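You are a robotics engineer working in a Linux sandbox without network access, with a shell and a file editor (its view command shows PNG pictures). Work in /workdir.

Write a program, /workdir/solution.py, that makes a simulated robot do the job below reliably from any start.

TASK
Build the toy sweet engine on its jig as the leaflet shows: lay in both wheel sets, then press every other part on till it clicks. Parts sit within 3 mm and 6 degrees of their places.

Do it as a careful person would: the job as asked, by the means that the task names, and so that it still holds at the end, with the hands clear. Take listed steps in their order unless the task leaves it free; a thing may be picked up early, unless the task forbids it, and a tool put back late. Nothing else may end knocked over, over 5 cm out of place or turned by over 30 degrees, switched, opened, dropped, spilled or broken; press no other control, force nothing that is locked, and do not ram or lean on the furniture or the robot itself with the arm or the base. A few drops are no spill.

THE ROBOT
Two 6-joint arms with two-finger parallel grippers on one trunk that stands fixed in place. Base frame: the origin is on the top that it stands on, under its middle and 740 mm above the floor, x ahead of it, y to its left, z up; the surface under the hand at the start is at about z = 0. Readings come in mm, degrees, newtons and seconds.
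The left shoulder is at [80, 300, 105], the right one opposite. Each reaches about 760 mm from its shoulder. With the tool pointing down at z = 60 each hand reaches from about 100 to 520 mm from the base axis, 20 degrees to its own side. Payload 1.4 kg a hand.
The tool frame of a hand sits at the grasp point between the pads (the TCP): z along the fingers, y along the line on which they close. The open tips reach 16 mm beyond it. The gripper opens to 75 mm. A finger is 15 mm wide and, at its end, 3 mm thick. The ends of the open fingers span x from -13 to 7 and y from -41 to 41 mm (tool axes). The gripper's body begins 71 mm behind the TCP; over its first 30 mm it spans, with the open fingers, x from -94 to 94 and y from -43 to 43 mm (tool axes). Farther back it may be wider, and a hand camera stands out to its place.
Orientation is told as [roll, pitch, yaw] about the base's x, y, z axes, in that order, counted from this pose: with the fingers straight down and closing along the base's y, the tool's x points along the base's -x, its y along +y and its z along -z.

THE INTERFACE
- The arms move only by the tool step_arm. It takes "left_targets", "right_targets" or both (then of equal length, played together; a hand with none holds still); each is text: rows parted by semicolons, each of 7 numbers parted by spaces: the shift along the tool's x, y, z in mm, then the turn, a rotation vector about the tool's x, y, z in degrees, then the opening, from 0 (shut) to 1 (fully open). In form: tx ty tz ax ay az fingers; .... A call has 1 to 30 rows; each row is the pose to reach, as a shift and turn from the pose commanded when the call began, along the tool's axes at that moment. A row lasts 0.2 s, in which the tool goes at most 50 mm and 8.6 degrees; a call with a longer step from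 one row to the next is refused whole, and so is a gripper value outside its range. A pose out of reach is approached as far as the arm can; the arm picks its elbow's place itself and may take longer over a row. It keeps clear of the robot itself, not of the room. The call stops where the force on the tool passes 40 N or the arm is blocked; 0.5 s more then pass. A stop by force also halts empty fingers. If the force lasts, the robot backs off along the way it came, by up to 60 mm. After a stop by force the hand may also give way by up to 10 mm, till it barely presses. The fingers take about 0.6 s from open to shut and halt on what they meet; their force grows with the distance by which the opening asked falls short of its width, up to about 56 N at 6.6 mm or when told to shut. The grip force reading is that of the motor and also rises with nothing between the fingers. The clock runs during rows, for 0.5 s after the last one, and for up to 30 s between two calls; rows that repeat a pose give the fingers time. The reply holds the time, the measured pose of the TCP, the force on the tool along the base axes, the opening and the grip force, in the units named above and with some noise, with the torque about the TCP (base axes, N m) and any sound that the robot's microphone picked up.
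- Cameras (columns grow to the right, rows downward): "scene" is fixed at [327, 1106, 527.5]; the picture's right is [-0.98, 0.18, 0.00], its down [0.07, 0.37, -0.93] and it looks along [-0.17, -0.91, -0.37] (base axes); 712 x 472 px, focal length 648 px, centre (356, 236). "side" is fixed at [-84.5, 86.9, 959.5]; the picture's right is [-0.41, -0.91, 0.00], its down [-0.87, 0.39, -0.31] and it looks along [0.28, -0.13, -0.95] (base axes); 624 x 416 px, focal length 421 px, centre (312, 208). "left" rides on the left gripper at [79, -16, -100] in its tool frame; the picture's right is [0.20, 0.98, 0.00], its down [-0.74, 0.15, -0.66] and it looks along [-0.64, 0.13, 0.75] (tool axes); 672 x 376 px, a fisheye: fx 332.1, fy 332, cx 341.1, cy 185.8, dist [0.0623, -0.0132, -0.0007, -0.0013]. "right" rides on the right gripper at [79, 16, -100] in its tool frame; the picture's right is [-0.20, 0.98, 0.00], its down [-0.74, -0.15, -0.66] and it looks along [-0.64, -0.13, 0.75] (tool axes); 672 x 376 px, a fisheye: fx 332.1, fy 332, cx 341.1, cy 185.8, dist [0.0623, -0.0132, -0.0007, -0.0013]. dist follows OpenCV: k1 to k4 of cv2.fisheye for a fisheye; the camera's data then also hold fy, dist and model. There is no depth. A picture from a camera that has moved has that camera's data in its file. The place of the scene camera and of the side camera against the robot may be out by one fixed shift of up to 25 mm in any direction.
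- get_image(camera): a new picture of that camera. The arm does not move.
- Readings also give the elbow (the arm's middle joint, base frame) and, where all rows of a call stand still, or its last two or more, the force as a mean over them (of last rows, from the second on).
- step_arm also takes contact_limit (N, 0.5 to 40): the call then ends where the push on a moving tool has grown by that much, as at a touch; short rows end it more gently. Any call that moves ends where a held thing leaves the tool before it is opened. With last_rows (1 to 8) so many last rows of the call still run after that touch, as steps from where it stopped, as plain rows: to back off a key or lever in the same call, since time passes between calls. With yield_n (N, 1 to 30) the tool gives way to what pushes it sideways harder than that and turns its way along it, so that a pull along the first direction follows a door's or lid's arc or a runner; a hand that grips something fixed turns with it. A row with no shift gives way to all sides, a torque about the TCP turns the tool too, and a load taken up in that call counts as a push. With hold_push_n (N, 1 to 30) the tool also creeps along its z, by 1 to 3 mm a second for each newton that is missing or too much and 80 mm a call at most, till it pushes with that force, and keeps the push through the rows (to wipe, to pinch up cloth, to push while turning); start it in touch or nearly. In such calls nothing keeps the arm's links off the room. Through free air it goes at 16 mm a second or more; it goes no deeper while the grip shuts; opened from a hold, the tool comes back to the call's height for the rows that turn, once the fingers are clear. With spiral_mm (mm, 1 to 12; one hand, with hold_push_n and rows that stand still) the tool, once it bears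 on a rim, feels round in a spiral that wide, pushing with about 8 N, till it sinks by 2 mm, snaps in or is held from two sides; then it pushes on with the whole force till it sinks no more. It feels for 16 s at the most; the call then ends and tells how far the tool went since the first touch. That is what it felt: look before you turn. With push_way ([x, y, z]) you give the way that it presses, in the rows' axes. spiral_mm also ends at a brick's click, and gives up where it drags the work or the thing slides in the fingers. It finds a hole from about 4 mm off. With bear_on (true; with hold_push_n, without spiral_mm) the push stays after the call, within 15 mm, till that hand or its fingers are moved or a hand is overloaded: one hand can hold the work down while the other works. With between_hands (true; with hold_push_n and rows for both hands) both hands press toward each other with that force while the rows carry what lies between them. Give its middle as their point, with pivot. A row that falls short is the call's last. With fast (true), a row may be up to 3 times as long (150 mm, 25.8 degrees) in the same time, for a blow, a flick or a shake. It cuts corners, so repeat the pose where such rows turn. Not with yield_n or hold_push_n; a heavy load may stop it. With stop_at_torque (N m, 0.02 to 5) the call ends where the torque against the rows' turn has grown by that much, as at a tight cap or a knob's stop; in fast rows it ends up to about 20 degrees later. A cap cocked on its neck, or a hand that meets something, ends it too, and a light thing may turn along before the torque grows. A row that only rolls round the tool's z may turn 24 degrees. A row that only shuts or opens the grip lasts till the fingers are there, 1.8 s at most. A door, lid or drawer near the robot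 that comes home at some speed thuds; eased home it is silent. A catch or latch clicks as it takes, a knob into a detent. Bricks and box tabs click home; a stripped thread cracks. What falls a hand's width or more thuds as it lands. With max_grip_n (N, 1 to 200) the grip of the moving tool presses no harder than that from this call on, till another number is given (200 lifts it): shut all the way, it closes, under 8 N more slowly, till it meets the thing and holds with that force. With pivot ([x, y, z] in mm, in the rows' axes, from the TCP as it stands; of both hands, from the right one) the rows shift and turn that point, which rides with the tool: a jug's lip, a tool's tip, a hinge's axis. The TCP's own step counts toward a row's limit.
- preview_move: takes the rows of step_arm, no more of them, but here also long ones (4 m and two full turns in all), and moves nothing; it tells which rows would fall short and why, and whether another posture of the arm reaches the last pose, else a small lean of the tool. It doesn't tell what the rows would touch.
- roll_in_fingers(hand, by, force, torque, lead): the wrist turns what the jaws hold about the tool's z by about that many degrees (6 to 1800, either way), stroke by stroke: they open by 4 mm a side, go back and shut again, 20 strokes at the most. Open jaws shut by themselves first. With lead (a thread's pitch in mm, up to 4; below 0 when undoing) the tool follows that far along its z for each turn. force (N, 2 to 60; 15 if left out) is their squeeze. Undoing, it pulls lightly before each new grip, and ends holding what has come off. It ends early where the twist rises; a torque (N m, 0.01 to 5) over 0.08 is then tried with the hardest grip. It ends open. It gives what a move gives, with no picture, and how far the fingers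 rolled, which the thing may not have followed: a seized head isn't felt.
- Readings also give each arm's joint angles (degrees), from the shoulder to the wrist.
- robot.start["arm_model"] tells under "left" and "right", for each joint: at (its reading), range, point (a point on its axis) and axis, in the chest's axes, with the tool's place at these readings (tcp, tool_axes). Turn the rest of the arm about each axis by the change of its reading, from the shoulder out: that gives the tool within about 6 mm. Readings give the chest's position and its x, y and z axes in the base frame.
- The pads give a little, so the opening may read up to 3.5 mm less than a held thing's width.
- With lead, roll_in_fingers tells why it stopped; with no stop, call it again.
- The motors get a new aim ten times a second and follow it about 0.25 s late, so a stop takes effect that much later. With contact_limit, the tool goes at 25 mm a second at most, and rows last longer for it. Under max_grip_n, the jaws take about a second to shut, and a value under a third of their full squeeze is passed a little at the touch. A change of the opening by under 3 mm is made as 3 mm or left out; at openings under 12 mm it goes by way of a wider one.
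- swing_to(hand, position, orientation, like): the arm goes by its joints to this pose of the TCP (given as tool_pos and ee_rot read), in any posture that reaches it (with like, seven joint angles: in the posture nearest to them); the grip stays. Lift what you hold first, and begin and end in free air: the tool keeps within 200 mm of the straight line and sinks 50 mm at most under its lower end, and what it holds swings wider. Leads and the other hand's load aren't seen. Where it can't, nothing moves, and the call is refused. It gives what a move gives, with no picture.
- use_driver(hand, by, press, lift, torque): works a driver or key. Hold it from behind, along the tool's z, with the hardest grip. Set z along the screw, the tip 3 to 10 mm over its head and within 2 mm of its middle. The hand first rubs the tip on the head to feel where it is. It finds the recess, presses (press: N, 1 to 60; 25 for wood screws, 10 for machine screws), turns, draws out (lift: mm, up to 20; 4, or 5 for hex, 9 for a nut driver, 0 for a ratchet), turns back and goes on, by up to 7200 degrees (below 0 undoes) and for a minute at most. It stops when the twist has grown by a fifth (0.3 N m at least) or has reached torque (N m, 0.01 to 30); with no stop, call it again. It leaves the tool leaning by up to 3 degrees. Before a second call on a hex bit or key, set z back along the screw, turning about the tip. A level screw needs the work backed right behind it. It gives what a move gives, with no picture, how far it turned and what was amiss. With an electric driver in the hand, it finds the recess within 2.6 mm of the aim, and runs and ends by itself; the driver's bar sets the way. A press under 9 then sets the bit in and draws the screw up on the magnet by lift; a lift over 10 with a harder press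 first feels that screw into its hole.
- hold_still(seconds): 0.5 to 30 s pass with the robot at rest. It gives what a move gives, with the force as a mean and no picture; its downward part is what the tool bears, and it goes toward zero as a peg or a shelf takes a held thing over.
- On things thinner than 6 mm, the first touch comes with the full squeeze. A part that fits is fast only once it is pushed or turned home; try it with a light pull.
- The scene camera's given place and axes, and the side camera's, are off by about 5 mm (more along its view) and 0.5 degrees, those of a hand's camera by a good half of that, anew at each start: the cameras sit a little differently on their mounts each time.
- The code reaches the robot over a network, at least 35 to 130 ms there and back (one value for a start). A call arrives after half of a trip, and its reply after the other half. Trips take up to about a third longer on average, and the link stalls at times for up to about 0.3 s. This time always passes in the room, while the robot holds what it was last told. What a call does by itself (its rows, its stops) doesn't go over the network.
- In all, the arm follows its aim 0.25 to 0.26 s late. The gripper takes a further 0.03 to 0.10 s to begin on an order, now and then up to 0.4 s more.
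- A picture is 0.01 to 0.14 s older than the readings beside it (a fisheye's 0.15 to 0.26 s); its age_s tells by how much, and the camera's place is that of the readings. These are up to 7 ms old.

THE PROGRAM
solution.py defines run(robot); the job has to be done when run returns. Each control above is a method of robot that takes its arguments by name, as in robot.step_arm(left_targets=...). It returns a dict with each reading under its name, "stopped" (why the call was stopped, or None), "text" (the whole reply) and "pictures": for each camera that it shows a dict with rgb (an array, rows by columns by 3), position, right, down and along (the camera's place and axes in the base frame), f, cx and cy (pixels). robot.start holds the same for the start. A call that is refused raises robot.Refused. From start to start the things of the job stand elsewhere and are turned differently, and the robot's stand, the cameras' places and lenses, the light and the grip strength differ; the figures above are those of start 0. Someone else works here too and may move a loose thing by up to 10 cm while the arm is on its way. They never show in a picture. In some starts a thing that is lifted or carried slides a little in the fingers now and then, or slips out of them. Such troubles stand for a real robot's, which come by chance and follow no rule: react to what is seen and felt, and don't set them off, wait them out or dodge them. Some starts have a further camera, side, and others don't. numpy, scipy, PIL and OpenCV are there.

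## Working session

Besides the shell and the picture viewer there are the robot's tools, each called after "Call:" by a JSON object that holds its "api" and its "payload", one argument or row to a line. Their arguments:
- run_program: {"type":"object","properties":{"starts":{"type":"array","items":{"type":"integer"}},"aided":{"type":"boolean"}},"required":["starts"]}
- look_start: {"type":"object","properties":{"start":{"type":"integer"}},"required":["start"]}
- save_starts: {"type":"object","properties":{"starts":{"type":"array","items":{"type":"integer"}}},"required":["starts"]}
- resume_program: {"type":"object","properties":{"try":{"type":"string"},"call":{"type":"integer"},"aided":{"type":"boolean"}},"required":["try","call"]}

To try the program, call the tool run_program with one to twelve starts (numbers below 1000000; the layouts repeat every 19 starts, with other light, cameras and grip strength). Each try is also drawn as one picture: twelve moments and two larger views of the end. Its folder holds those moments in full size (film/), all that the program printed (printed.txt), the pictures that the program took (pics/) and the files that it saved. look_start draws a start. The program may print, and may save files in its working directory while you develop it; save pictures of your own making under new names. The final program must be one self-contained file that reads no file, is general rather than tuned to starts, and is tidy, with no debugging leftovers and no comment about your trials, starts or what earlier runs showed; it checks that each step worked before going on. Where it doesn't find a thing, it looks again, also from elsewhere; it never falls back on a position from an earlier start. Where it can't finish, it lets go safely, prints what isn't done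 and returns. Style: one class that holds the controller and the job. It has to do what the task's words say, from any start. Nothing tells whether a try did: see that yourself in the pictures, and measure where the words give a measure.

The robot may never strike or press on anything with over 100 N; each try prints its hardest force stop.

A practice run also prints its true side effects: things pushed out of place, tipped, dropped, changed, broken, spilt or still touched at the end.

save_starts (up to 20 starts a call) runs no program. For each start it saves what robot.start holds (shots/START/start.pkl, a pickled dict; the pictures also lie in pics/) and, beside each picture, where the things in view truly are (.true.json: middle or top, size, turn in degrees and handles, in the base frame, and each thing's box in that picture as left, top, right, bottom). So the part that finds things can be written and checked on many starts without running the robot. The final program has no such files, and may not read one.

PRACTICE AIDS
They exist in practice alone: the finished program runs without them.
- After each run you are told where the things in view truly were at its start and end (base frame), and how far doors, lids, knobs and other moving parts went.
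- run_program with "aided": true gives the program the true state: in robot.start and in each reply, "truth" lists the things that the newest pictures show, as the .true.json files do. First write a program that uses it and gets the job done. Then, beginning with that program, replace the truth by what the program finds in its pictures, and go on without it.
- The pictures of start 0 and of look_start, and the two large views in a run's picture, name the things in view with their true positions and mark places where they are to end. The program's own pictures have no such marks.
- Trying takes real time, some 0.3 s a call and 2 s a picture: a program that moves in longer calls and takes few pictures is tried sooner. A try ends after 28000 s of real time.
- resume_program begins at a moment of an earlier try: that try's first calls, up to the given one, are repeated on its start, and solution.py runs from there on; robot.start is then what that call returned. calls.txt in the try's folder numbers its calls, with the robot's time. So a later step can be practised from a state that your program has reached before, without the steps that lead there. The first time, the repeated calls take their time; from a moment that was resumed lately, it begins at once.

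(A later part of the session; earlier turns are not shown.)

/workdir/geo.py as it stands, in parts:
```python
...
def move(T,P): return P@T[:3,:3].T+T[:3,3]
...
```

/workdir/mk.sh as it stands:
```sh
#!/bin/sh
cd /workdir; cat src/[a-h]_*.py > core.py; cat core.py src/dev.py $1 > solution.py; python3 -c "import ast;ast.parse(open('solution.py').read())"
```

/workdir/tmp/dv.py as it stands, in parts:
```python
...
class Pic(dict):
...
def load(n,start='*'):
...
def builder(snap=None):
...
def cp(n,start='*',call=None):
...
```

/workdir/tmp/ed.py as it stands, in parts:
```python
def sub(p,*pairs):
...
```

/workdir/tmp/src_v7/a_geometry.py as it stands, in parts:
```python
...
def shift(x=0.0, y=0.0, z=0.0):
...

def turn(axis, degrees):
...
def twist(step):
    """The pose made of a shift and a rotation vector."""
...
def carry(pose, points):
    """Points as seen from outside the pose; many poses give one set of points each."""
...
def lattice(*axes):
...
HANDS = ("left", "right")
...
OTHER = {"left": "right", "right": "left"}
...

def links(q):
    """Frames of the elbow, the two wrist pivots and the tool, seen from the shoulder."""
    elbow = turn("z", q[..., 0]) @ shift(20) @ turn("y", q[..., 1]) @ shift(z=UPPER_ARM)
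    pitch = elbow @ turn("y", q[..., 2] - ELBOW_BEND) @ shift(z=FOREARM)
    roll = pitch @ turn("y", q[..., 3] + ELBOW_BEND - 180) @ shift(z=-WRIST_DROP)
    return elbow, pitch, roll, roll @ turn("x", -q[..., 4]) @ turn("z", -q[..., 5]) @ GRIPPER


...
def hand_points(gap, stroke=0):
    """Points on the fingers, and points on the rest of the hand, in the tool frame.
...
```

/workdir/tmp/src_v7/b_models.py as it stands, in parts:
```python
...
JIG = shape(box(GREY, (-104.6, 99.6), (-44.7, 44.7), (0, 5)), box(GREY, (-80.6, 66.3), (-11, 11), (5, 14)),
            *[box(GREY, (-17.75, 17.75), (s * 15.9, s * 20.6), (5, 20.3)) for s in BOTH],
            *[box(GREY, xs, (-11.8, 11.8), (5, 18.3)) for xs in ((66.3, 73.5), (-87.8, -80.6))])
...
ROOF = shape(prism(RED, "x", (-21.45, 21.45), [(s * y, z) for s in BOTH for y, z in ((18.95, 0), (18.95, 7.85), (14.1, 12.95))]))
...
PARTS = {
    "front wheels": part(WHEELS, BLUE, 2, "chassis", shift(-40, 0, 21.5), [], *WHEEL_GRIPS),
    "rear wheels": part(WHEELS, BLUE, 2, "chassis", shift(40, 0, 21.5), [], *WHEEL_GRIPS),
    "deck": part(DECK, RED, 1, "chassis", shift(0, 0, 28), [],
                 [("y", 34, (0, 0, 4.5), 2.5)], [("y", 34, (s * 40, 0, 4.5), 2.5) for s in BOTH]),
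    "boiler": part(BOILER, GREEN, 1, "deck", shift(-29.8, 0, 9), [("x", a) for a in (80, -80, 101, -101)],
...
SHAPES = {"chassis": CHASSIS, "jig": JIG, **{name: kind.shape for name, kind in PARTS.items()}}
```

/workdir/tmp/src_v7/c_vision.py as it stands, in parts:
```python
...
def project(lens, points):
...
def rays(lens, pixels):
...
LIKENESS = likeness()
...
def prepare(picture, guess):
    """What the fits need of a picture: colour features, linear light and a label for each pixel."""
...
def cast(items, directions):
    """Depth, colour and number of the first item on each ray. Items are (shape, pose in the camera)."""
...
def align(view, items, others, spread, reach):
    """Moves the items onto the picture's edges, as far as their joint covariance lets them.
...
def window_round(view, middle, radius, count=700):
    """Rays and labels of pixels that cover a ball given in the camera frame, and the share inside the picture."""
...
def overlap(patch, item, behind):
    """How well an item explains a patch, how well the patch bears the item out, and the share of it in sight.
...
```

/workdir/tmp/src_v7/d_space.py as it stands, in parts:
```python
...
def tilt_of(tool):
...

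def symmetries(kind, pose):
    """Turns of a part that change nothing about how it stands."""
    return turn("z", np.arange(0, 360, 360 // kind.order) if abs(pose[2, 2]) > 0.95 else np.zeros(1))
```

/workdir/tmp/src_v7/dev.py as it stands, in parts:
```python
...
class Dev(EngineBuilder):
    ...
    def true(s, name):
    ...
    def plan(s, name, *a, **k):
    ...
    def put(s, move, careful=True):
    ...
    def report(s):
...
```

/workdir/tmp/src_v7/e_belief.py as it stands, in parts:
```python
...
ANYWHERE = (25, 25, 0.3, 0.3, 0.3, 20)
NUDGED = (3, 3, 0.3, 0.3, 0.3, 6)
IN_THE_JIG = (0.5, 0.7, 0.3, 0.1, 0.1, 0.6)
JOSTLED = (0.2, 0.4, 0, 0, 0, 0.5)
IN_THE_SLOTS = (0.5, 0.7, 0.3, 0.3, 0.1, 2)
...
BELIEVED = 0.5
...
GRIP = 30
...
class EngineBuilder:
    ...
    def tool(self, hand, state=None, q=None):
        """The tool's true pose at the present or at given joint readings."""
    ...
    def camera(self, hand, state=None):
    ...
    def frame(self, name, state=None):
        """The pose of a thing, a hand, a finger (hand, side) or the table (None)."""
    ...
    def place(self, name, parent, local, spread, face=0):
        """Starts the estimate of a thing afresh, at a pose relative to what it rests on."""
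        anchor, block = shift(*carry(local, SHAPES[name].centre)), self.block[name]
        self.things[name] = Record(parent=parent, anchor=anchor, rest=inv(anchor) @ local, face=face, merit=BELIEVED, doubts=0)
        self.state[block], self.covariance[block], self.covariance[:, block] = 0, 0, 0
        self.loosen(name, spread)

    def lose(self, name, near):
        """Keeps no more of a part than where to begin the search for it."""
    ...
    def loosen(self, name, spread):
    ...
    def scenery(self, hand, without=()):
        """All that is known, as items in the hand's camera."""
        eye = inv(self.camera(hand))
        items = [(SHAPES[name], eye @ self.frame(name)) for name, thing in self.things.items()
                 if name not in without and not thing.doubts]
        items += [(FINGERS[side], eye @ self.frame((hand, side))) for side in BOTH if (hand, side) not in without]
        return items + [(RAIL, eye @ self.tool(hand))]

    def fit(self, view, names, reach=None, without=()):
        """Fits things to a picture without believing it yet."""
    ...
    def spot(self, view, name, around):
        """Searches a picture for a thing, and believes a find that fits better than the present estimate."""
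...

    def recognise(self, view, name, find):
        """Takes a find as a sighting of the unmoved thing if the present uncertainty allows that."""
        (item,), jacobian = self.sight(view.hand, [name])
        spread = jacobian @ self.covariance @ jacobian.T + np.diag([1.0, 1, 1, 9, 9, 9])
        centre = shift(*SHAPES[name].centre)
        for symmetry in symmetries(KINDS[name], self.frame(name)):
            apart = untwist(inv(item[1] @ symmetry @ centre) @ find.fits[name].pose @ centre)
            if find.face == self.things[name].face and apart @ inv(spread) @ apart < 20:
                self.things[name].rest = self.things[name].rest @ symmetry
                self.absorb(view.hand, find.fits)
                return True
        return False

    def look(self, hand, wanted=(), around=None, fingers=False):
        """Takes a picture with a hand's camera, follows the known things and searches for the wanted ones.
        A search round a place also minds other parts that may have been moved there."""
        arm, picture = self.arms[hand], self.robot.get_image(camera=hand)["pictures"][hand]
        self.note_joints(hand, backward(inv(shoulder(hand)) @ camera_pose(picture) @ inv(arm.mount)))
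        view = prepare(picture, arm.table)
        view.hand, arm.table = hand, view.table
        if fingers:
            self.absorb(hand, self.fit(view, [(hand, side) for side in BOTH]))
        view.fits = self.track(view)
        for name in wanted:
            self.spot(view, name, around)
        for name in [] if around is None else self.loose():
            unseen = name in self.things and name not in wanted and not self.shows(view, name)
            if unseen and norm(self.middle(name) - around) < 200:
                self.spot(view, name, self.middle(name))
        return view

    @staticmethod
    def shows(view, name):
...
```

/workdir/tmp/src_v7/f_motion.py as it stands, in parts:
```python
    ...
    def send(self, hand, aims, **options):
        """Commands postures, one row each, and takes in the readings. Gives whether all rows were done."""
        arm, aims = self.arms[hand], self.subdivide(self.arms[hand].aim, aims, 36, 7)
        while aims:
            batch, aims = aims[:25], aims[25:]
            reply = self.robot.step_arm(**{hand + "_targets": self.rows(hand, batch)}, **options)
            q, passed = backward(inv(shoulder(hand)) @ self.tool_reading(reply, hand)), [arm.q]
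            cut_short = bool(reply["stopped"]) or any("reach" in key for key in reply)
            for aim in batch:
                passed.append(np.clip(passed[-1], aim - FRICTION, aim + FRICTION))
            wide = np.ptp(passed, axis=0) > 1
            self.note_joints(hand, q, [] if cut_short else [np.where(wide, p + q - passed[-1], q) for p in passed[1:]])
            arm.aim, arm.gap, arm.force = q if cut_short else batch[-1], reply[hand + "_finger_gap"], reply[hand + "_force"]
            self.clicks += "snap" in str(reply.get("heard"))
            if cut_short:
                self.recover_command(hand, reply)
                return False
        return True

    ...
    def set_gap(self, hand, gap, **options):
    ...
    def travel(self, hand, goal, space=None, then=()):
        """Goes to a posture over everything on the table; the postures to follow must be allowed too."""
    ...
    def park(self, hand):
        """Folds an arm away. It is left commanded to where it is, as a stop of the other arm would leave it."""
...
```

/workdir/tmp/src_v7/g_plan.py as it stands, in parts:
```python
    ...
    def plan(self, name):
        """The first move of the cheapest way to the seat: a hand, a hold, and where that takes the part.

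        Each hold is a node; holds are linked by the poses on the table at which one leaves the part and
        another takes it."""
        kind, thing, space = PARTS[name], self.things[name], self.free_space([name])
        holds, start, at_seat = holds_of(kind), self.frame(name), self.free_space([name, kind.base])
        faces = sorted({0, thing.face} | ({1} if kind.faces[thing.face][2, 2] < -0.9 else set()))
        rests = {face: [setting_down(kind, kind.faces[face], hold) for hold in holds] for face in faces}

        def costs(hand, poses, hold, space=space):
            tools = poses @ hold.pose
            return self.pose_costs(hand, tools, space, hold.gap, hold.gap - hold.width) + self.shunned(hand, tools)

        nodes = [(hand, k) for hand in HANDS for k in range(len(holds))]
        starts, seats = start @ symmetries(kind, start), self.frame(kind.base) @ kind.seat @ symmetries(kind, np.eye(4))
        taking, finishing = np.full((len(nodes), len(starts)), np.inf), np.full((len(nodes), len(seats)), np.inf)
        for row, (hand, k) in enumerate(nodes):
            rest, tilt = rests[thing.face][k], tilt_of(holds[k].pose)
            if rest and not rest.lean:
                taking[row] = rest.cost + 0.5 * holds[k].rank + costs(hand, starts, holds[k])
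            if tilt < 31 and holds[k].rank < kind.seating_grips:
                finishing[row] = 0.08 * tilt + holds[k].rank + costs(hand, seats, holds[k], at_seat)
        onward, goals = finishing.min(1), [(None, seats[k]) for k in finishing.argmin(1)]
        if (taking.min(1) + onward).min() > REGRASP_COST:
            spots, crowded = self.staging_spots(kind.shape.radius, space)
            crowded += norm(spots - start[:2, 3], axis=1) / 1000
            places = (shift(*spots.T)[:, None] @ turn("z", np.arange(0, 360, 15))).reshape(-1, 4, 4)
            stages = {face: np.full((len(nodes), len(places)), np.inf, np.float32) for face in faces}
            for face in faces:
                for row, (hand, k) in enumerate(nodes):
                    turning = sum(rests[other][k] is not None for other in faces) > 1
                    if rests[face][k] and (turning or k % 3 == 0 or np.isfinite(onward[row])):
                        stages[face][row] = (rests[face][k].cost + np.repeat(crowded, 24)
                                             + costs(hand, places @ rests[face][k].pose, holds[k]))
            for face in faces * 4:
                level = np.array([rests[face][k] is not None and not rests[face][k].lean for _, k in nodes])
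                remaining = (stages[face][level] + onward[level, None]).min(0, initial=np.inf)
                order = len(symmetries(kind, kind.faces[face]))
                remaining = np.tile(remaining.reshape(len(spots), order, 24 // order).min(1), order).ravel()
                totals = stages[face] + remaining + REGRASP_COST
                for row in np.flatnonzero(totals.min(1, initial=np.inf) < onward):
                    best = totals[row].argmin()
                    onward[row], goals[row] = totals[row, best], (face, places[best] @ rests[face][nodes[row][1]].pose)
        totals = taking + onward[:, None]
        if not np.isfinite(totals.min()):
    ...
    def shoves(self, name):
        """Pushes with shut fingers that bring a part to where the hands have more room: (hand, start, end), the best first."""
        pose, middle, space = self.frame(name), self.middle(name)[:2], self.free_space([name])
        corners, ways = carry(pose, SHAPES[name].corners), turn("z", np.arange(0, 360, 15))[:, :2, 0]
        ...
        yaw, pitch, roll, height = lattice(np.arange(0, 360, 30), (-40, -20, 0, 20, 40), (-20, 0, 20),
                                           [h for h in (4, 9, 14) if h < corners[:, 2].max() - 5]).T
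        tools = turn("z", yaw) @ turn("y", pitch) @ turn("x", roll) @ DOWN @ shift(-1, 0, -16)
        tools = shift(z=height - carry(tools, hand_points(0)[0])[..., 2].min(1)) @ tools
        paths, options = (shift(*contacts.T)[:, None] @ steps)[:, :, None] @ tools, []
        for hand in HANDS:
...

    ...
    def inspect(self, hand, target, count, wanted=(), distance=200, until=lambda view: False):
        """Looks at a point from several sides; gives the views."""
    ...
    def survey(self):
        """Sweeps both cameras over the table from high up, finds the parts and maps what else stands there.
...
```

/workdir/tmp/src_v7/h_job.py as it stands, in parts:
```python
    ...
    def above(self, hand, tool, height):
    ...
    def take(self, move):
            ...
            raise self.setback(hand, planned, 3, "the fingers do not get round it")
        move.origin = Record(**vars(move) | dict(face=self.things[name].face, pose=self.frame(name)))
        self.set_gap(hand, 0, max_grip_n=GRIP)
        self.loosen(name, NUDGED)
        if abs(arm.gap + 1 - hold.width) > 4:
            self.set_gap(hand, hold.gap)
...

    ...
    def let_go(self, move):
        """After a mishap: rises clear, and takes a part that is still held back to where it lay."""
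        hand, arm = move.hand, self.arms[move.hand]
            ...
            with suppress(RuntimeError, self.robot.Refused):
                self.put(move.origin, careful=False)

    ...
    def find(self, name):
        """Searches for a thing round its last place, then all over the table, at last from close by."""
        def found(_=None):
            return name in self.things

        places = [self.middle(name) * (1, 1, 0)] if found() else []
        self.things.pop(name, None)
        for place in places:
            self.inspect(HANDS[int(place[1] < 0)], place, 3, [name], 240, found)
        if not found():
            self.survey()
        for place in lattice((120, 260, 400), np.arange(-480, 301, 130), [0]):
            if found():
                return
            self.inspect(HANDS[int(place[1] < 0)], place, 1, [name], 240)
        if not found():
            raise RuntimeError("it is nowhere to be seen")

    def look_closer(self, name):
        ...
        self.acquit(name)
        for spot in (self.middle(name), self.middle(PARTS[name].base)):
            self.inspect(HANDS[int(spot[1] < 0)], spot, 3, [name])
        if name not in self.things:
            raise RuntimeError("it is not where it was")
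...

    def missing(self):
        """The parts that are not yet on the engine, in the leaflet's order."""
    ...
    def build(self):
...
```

```bash
cd /workdir/tmp
cat > p.py <<'EOF'
from ed import *
s=open('/workdir/src/c_vision.py').read().rstrip('\n')
open('/workdir/src/c_vision.py','w').write(s+'''


def blob_in_space(views, kind, around):
    """The point near a place at which the pictures agree best on an unexplained blob of a part's colour."""
    span = np.arange(-140, 141, 4)
    points, votes = lattice(around[0] + span, around[1] + span, np.arange(6, 125, 4)), 0
    for view in views:
        mask = (view.labels == kind.colour).astype(np.float32)
        mask[mask > 0] = LIKENESS[cast(view.scenery, rays(view.lens, np.argwhere(mask)[:, ::-1]))[1], kind.colour] < 0.35
        mask = cv2.morphologyEx(mask, cv2.MORPH_OPEN, np.ones((3, 3)))
        size = 0.5 * view.lens["f"] * kind.key_radius / norm(carry(view.eye, around))
        density = cv2.GaussianBlur(mask, (0, 0), size) - cv2.GaussianBlur(mask, (0, 0), 3 * size)
        u, v = (np.rint(project(view.lens, carry(view.eye, points))).astype(int) + 1).clip(0, view.size + 1).T
        votes = votes + np.sqrt(np.pad(density, 1)[v, u].clip(0))
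    return points[votes.argmax()]


def fit_to_all(views, model, pose, spreads):
    """Fits a pose to several pictures in turn, once for each spread; gives its merit and the pose."""
    for spread in spreads:
        merits, shares = [], []
        for view in views:
            freedom = np.diag(np.square(spread * np.r_[1, 1, 1, 3 - 2.9 * model.axis]))
            (item,), (fit,) = align(view, [(model, view.eye @ pose)], view.scenery, freedom, 3 * spread)
            patch = window_round(view, carry(item[1], model.centre), 1.15 * model.radius)
            explained, _, shown = overlap(patch, item, cast(view.scenery, patch.rays))
            pose = inv(view.eye) @ item[1]
            merits.append(explained * np.sqrt(fit.found))
            shares.append(shown)
    return np.dot(merits, shares) / max(sum(shares), 1.3), pose


def free_pose(views, kind, around):
    """The merit and the pose of a part near a place, however it lies, from pictures taken from several sides."""
    model, middle = kind.shape, blob_in_space(views, kind, around)
    patches = [window_round(view, carry(view.eye, middle), 1.2 * model.radius + 8) for view in views]
    behinds = [cast(view.scenery, patch.rays) for view, patch in zip(views, patches)]

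    def agreement(pose):
        return sum(overlap(patch, (model, view.eye @ pose), behind)[0] for view, patch, behind in zip(views, patches, behinds))

    yaw, tilt, spin = lattice(range(0, 360, 30), range(15, 180, 30), range(0, 360 // kind.order, 30)).T
    poses = sorted(shift(*middle) @ turn("z", yaw) @ turn("x", tilt) @ turn("z", spin) @ shift(*-kind.key), key=agreement)
    steps, fitted = np.kron([[1], [-1]], np.diag([1, 1, 1, 3, 3, 3])), []
    while poses and len(fitted) < 16:
        pose = poses.pop()
        poses = [other for other in poses if np.trace(other[:3, :3].T @ pose[:3, :3]) < 2.4]
        for size in (4, 4, 2, 2):
            merit = agreement(pose)
            for step in shift(*model.centre) @ twist(size * steps) @ shift(*-model.centre):
                merit, pose = max((merit, pose), (agreement(pose @ step), pose @ step), key=lambda entry: entry[0])
        fitted.append(fit_to_all(views, model, pose, (3, 1.5, 0.5)))
    return max(fitted, key=lambda entry: entry[0])
''' + ('\n' if open('/workdir/tmp/src_v7/c_vision.py').read().endswith('\n\n') else ''))
sub('e_belief',
'NUDGED = (3, 3, 0.3, 0.3, 0.3, 6)\n','NUDGED = (3, 3, 0.3, 0.3, 0.3, 6)\nPERCHED = (2, 2, 2, 5, 5, 5)\n',
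'''"""Starts the estimate of a thing afresh, at a pose relative to what it rests on."""''',
'''"""Starts the estimate of a thing afresh, at a pose relative to what it rests on.
        A loose part that rests on none of its faces is perched: it has fallen onto or against something."""''',
'if name not in without and not thing.doubts]','if name not in without and (thing.parent in SHAPES or not thing.doubts)]',
'''                self.spot(view, name, self.middle(name))
        return view
''','''                self.spot(view, name, self.middle(name))
        view.eye, view.scenery = inv(self.camera(hand)), self.scenery(hand, wanted)
        return view
''',
'''    def recognise(self, view, name, find):''','''    def spot_perched(self, views, name, around):
        """Searches pictures for a part in any pose, unless they all show it on the bare table."""
        if len(views) < 2:
            return
        needed = BELIEVED
        if name in self.things:
            over_jig = np.all(np.abs(carry(inv(self.frame("jig")), self.middle(name)))[:2] < JIG.corners.max(0)[:2] + 5)
            if not over_jig and all(self.shows(view, name) for view in views):
                return
            needed = max(needed, fit_to_all(views, SHAPES[name], self.frame(name), [0.5])[0] + 0.08)
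        merit, pose = free_pose(views, PARTS[name], around)
        if merit > needed:
            self.place(name, None, pose, PERCHED, None)
            self.things[name].merit = merit

    def recognise(self, view, name, find):''')
sub('f_motion','''            self.clicks += "snap" in str(reply.get("heard"))
''','''            self.clicks += "snap" in str(reply.get("heard"))
            if "left the tool" in str(reply["stopped"]):
                arm.gap = 0.0
''')
sub('d_space','''def symmetries(kind, pose):''','''def lifting_off(poses, hold):
    """The costs of a hold on a perched part, for each of its poses."""
    tools = poses @ hold.pose
    fingers, body = (carry(tools, points)[..., 2].min(1) for points in hand_points(hold.gap))
    askew = np.abs(tools[:, 2, 1])
    return np.where((askew < 0.55) & (tilt_of(tools) < 62) & (fingers > 1.2) & (body > 12), 4 * askew + 0.02 * tilt_of(tools), np.inf)


def symmetries(kind, pose):''')
sub('g_plan',
'''        another takes it."""''','''        another takes it. A perched part is only taken to the table."""''',
'''        faces = sorted({0, thing.face} | ({1} if kind.faces[thing.face][2, 2] < -0.9 else set()))
''','''        perched = thing.face is None
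        faces = sorted(range(len(kind.faces)) if perched else {0, thing.face, int(start[2, 2] < -0.9)})
''',
'''        starts, seats = start @ symmetries(kind, start), self.frame(kind.base) @ kind.seat @ symmetries(kind, np.eye(4))
''','''        starts = start @ symmetries(kind, np.eye(4) if perched else start)
        seats = self.frame(kind.base) @ kind.seat @ symmetries(kind, np.eye(4))
''',
'''            rest, tilt = rests[thing.face][k], tilt_of(holds[k].pose)
''','''            if perched:
                taking[row] = lifting_off(starts, holds[k]) + 0.5 * holds[k].rank + costs(hand, shift(z=2) @ starts, holds[k])
                continue
            rest, tilt = rests[thing.face][k], tilt_of(holds[k].pose)
''',
'(turning or k % 3 == 0 or','(turning or perched or k % 3 == 0 or',
'''(stages[face][level] + onward[level, None]).min''','''(stages[face][level] + (0 if perched else onward[level, None])).min''',
'''                                           [h for h in (4, 9, 14) if h < corners[:, 2].max() - 5]).T
''','''                                           [h for h in (4, 9, 14) if h < np.ptp(corners[:, 2]) - 5]).T
''',
'shift(z=height - carry(tools','shift(z=corners[:, 2].min() + height - carry(tools')
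sub('h_job',
'''        move.origin = Record(**vars(move) | dict(face=self.things[name].face, pose=self.frame(name)))
        self.set_gap(hand, 0, max_grip_n=GRIP)
        self.loosen(name, NUDGED)
''','''        face = self.things[name].face
        move.retreat = Record(**vars(move) | ({} if face is None else dict(face=face, pose=self.frame(name))))
        self.set_gap(hand, 0, max_grip_n=GRIP)
        self.loosen(name, PERCHED if face is None else NUDGED)
''',
'self.put(move.origin, careful=False)','self.put(move.retreat, careful=False)',
'takes a part that is still held back to where it lay.','takes a part that is still held back to the table.',
'''        """Searches for a thing round its last place, then all over the table, at last from close by."""
        def found(_=None):
            return name in self.things

        places = [self.middle(name) * (1, 1, 0)] if found() else []
        self.things.pop(name, None)
        for place in places:
            self.inspect(HANDS[int(place[1] < 0)], place, 3, [name], 240, found)
        if not found():
            self.survey()
        for place in lattice((120, 260, 400), np.arange(-480, 301, 130), [0]):
            if found():
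                return
            self.inspect(HANDS[int(place[1] < 0)], place, 1, [name], 240)
        if not found():
''','''        """Searches for a thing round its last place, then on the engine, all over the table, and at last from close by."""
        places = [self.middle(name) * (1, 1, 0), self.middle("chassis")] if name in self.things else []
        self.things.pop(name, None)
        for place in places:
            views = []
            for hand in nearer_first(place):
                if name not in self.things:
                    views += self.inspect(hand, place, 3, [name], 240)
                    self.spot_perched(views, name, place)
        if name not in self.things:
            self.survey()
        for place in lattice((120, 260, 400), np.arange(-480, 301, 130), [0]):
            if name not in self.things:
                self.inspect(nearer_first(place)[0], place, 1, [name], 240)
        if name not in self.things:
''',
'''            self.inspect(HANDS[int(spot[1] < 0)], spot, 3, [name])
''','''            self.spot_perched(self.inspect(nearer_first(spot)[0], spot, 3, [name]), name, spot)
''')
sub('a_geometry','''def links(q):''','''def nearer_first(point):
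    return HANDS if point[1] > 0 else HANDS[::-1]


def links(q):''')
EOF
python3 p.py && cd .. && grep -n origin src/*.py | cut -c1-150; ./mk.sh tmp/full.py && cat > tmp/fp.py <<'EOF'
from dv import *
K={L['n']:L for L in pickle.load(open('/workdir/tmp/l113.pkl','rb'))}
def view(L,name):
    a=dict(L['after']); a['covariance']=L['before']['covariance'].astype(float); b=builder(a); h=L['hand']
    V=prepare(Pic(L['picture']),b.arms[h].table); V.hand=h; V.eye=inv(b.camera(h)); V.scenery=b.scenery(h,[name]); return V
P=np.array([244.,30,0]); good=[]
for n,L in K.items():
    if n<600: continue
    V=view(L,'roof'); c=carry(V.eye,np.array([241.,42,89])); p=project(V.lens,c)
    if norm(c)<260 and (p>30).all() and (p<V.size-30).all(): good.append(n)
print(good)
for k in range(0,len(good)-2,3):
    t=time.time(); vs=[view(K[n],'roof') for n in good[k:k+3]]
    m,T=free_pose(vs,PARTS['roof'],P); print(good[k:k+3],blob_in_space(vs,PARTS['roof'],P),'%.2f'%m,carry(T,ROOF.centre),np.degrees(np.arctan2(T[1,0],T[0,0])).round(),np.degrees(np.arccos(T[2,2])).round(),'%.1fs'%(time.time()-t))
EOF
OMP_NUM_THREADS=1 python3 tmp/fp.py
```

```text
src/a_geometry.py:55:    origin = pose[:3, 3] if pose.ndim == 2 else pose[..., None, :3, 3]
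src/a_geometry.py:56:    return points @ np.swapaxes(pose[..., :3, :3], -1, -2) + origin
[697, 718, 724, 728, 839, 843, 847, 851, 854, 858, 879, 882, 891, 900, 907, 987, 991, 995, 998, 1001, 1005, 1019]
[697, 718, 724] [244.  42.  86.] 0.85 [240.25  45.09  89.36] 69.0 19.0 3.0s
[728, 839, 843] [240.  34.  90.] 0.82 [240.22  44.84  89.63] 68.0 19.0 2.9s
[847, 851, 854] [244.  42.  86.] 0.75 [240.15  45.03  89.72] -112.0 19.0 3.0s
[858, 879, 882] [244.  46.  90.] 0.85 [240.32  45.    89.69] 68.0 19.0 2.9s
[891, 900, 907] [296.  22.  58.] 0.18 [291.95  28.7   58.83] 122.0 104.0 2.4s
[987, 991, 995] [232.  46.  90.] 0.74 [240.27  44.78  89.75] -111.0 19.0 3.0s
[998, 1001, 1005] [244.  38.  82.] 0.82 [240.13  44.86  90.16] -111.0 19.0 3.3s
```

```bash
cd /workdir/tmp && cat > p.py <<'EOF'
from ed import *
sub('h_job','''        for spot in (self.middle(name), self.middle(PARTS[name].base)):
            self.spot_perched(self.inspect(nearer_first(spot)[0], spot, 3, [name]), name, spot)
''','''        place, seat = self.middle(name), self.middle(PARTS[name].base)
        self.inspect(nearer_first(seat)[0], seat, 3)
        self.spot_perched(self.inspect(nearer_first(place)[0], place, 3, [name]), name, place)
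''',
'''        if name not in self.things:
            raise RuntimeError("it is nowhere to be seen")''','''        if name not in self.things:
            if places:
                self.lose(name, places[0])
            raise RuntimeError("it is nowhere to be seen")''')
EOF
python3 p.py && cat > drop.py <<'EOF'


MOVES_PER_PART = 9


def experiment(b):
    rng = np.random.default_rng(int(abs(sum(b.robot.start['left_tool_pos']) * 1000 + sum(b.robot.start['right_tool_pos']) * 70)))
    todo, old, spot = set(rng.choice(list(PARTS)[1:], 4, replace=False)), b.approach, b.spot_perched

    def approach(hand, tool, height):
        held = b.held(hand)
        if held and held[0] in todo and b.seating:
            top = max(carry(b.frame(n), SHAPES[n].corners)[:, 2].max() for n, t in b.things.items() if t.parent in SHAPES)
            low = carry(tool @ inv(b.tool(hand)) @ b.frame(held[0]), SHAPES[held[0]].corners)[:, 2].min()
            b.park(OTHER[hand])
            if b.travel(hand, b.above(hand, shift(*rng.normal(0, 20, 2)) @ tool, max(height + 5, top + 10 - low))):
                todo.discard(held[0])
                b.set_gap(hand, b.arms[hand].gap + 12); b.set_gap(hand, 0)
                raise RuntimeError('DROPPED')
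        old(hand, tool, height)

    def spot_perched(views, name, around):
        spot(views, name, around); t = b.things.get(name)
        print('   PERCH #%d' % b.robot.n, name, len(views), t and (t.face, round(t.merit, 2), b.middle(name).round(1), b.frame(name)[:3, 2].round(2))); b.true(name)
        if t and t.face is None: b.notes.append('P')
    b.approach, b.spot_perched = approach, spot_perched
    b.build(); b.report(); print(' ' * 2400); print(b.missing()); b.notes[:] = []
EOF
cd .. && sed -n '/def seat(s/,/def put/p;/^def run/,$p' src/dev.py | cut -c1-220; ./mk.sh tmp/drop.py && cat >> tmp/fp.py <<'EOF'
b=cp(25,113,601); b.place('roof',None,T,PERCHED,None); t=time.time(); m=b.plan('roof'); print(time.time()-t, m.hand,m.hold.width,tilt_of(m.hold.pose),tilt_of(b.frame('roof')@m.hold.pose),m.face,m.pose[:3,3],m.cost)
for n in ('dome','chimney'):
    b.place(n,None,b.frame('jig')@shift(0,36,5)@PARTS[n].faces[1],PERCHED,None); t=time.time(); m=b.plan(n); print(n,time.time()-t,m and (m.hand,m.hold.width,m.face,m.cost), len(b.shoves(n))); del b.things[n]
EOF
sed -i 's/range(0,len(good)-2,3)/[0]/' tmp/fp.py; OMP_NUM_THREADS=1 python3 tmp/fp.py; OMP_NUM_THREADS=1 python3 tmp/dry.py "[0,5]"
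```

```text
    def seat(s, move):
        s.seating = True; s.current = move; s.checkpoint('seat ' + move.name)
        try: super().seat(move); s.off(move.name, 'SEATED'); s.true(move.name)
        finally: s.seating = False

    def take(s, move):
        s.seating = False; super().take(move)
        print('   #%d in hand' % s.robot.n, untwist(s.in_hand(move) @ move.hold.pose), 'gap', s.arms[move.hand].gap, s.robot.last[move.hand + '_gripper_force'])

    def put(s, move, careful=True):
def run(robot):
    b = Dev(robot)
    try:
        experiment(b)
    except Exception:
        traceback.print_exc(file=__import__('sys').stdout)
    b.dump(); print('NOTES', b.notes[:14], b.robot.stops[:6])
[697, 718, 724, 728, 839, 843, 847, 851, 854, 858, 879, 882, 891, 900, 907, 987, 991, 995, 998, 1001, 1005, 1019]
[697, 718, 724] [244.  42.  86.] 0.85 [240.25  45.09  89.36] 69.0 19.0 2.9s
3.4600014686584473 left 38 4.999999999999992 15.203298537054204 0 [130.  60.   0.] 6.554739666625801
dome 6.494608402252197 ('right', 15, 1, np.float64(8.68055223096599)) 105
chimney 4.188639879226685 ('right', 14, 1, np.float64(8.99004212519164)) 215
0 [2, 1, 1, 3, 2, 2, 1, 2, 3]
5 [1, 1, 1, 3, 2, 2, 1, 2, 2]
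```

```bash
cd /workdir && rm -rf tmp/src_v8 && cp -r src tmp/src_v8
```

```text
(no output)
```

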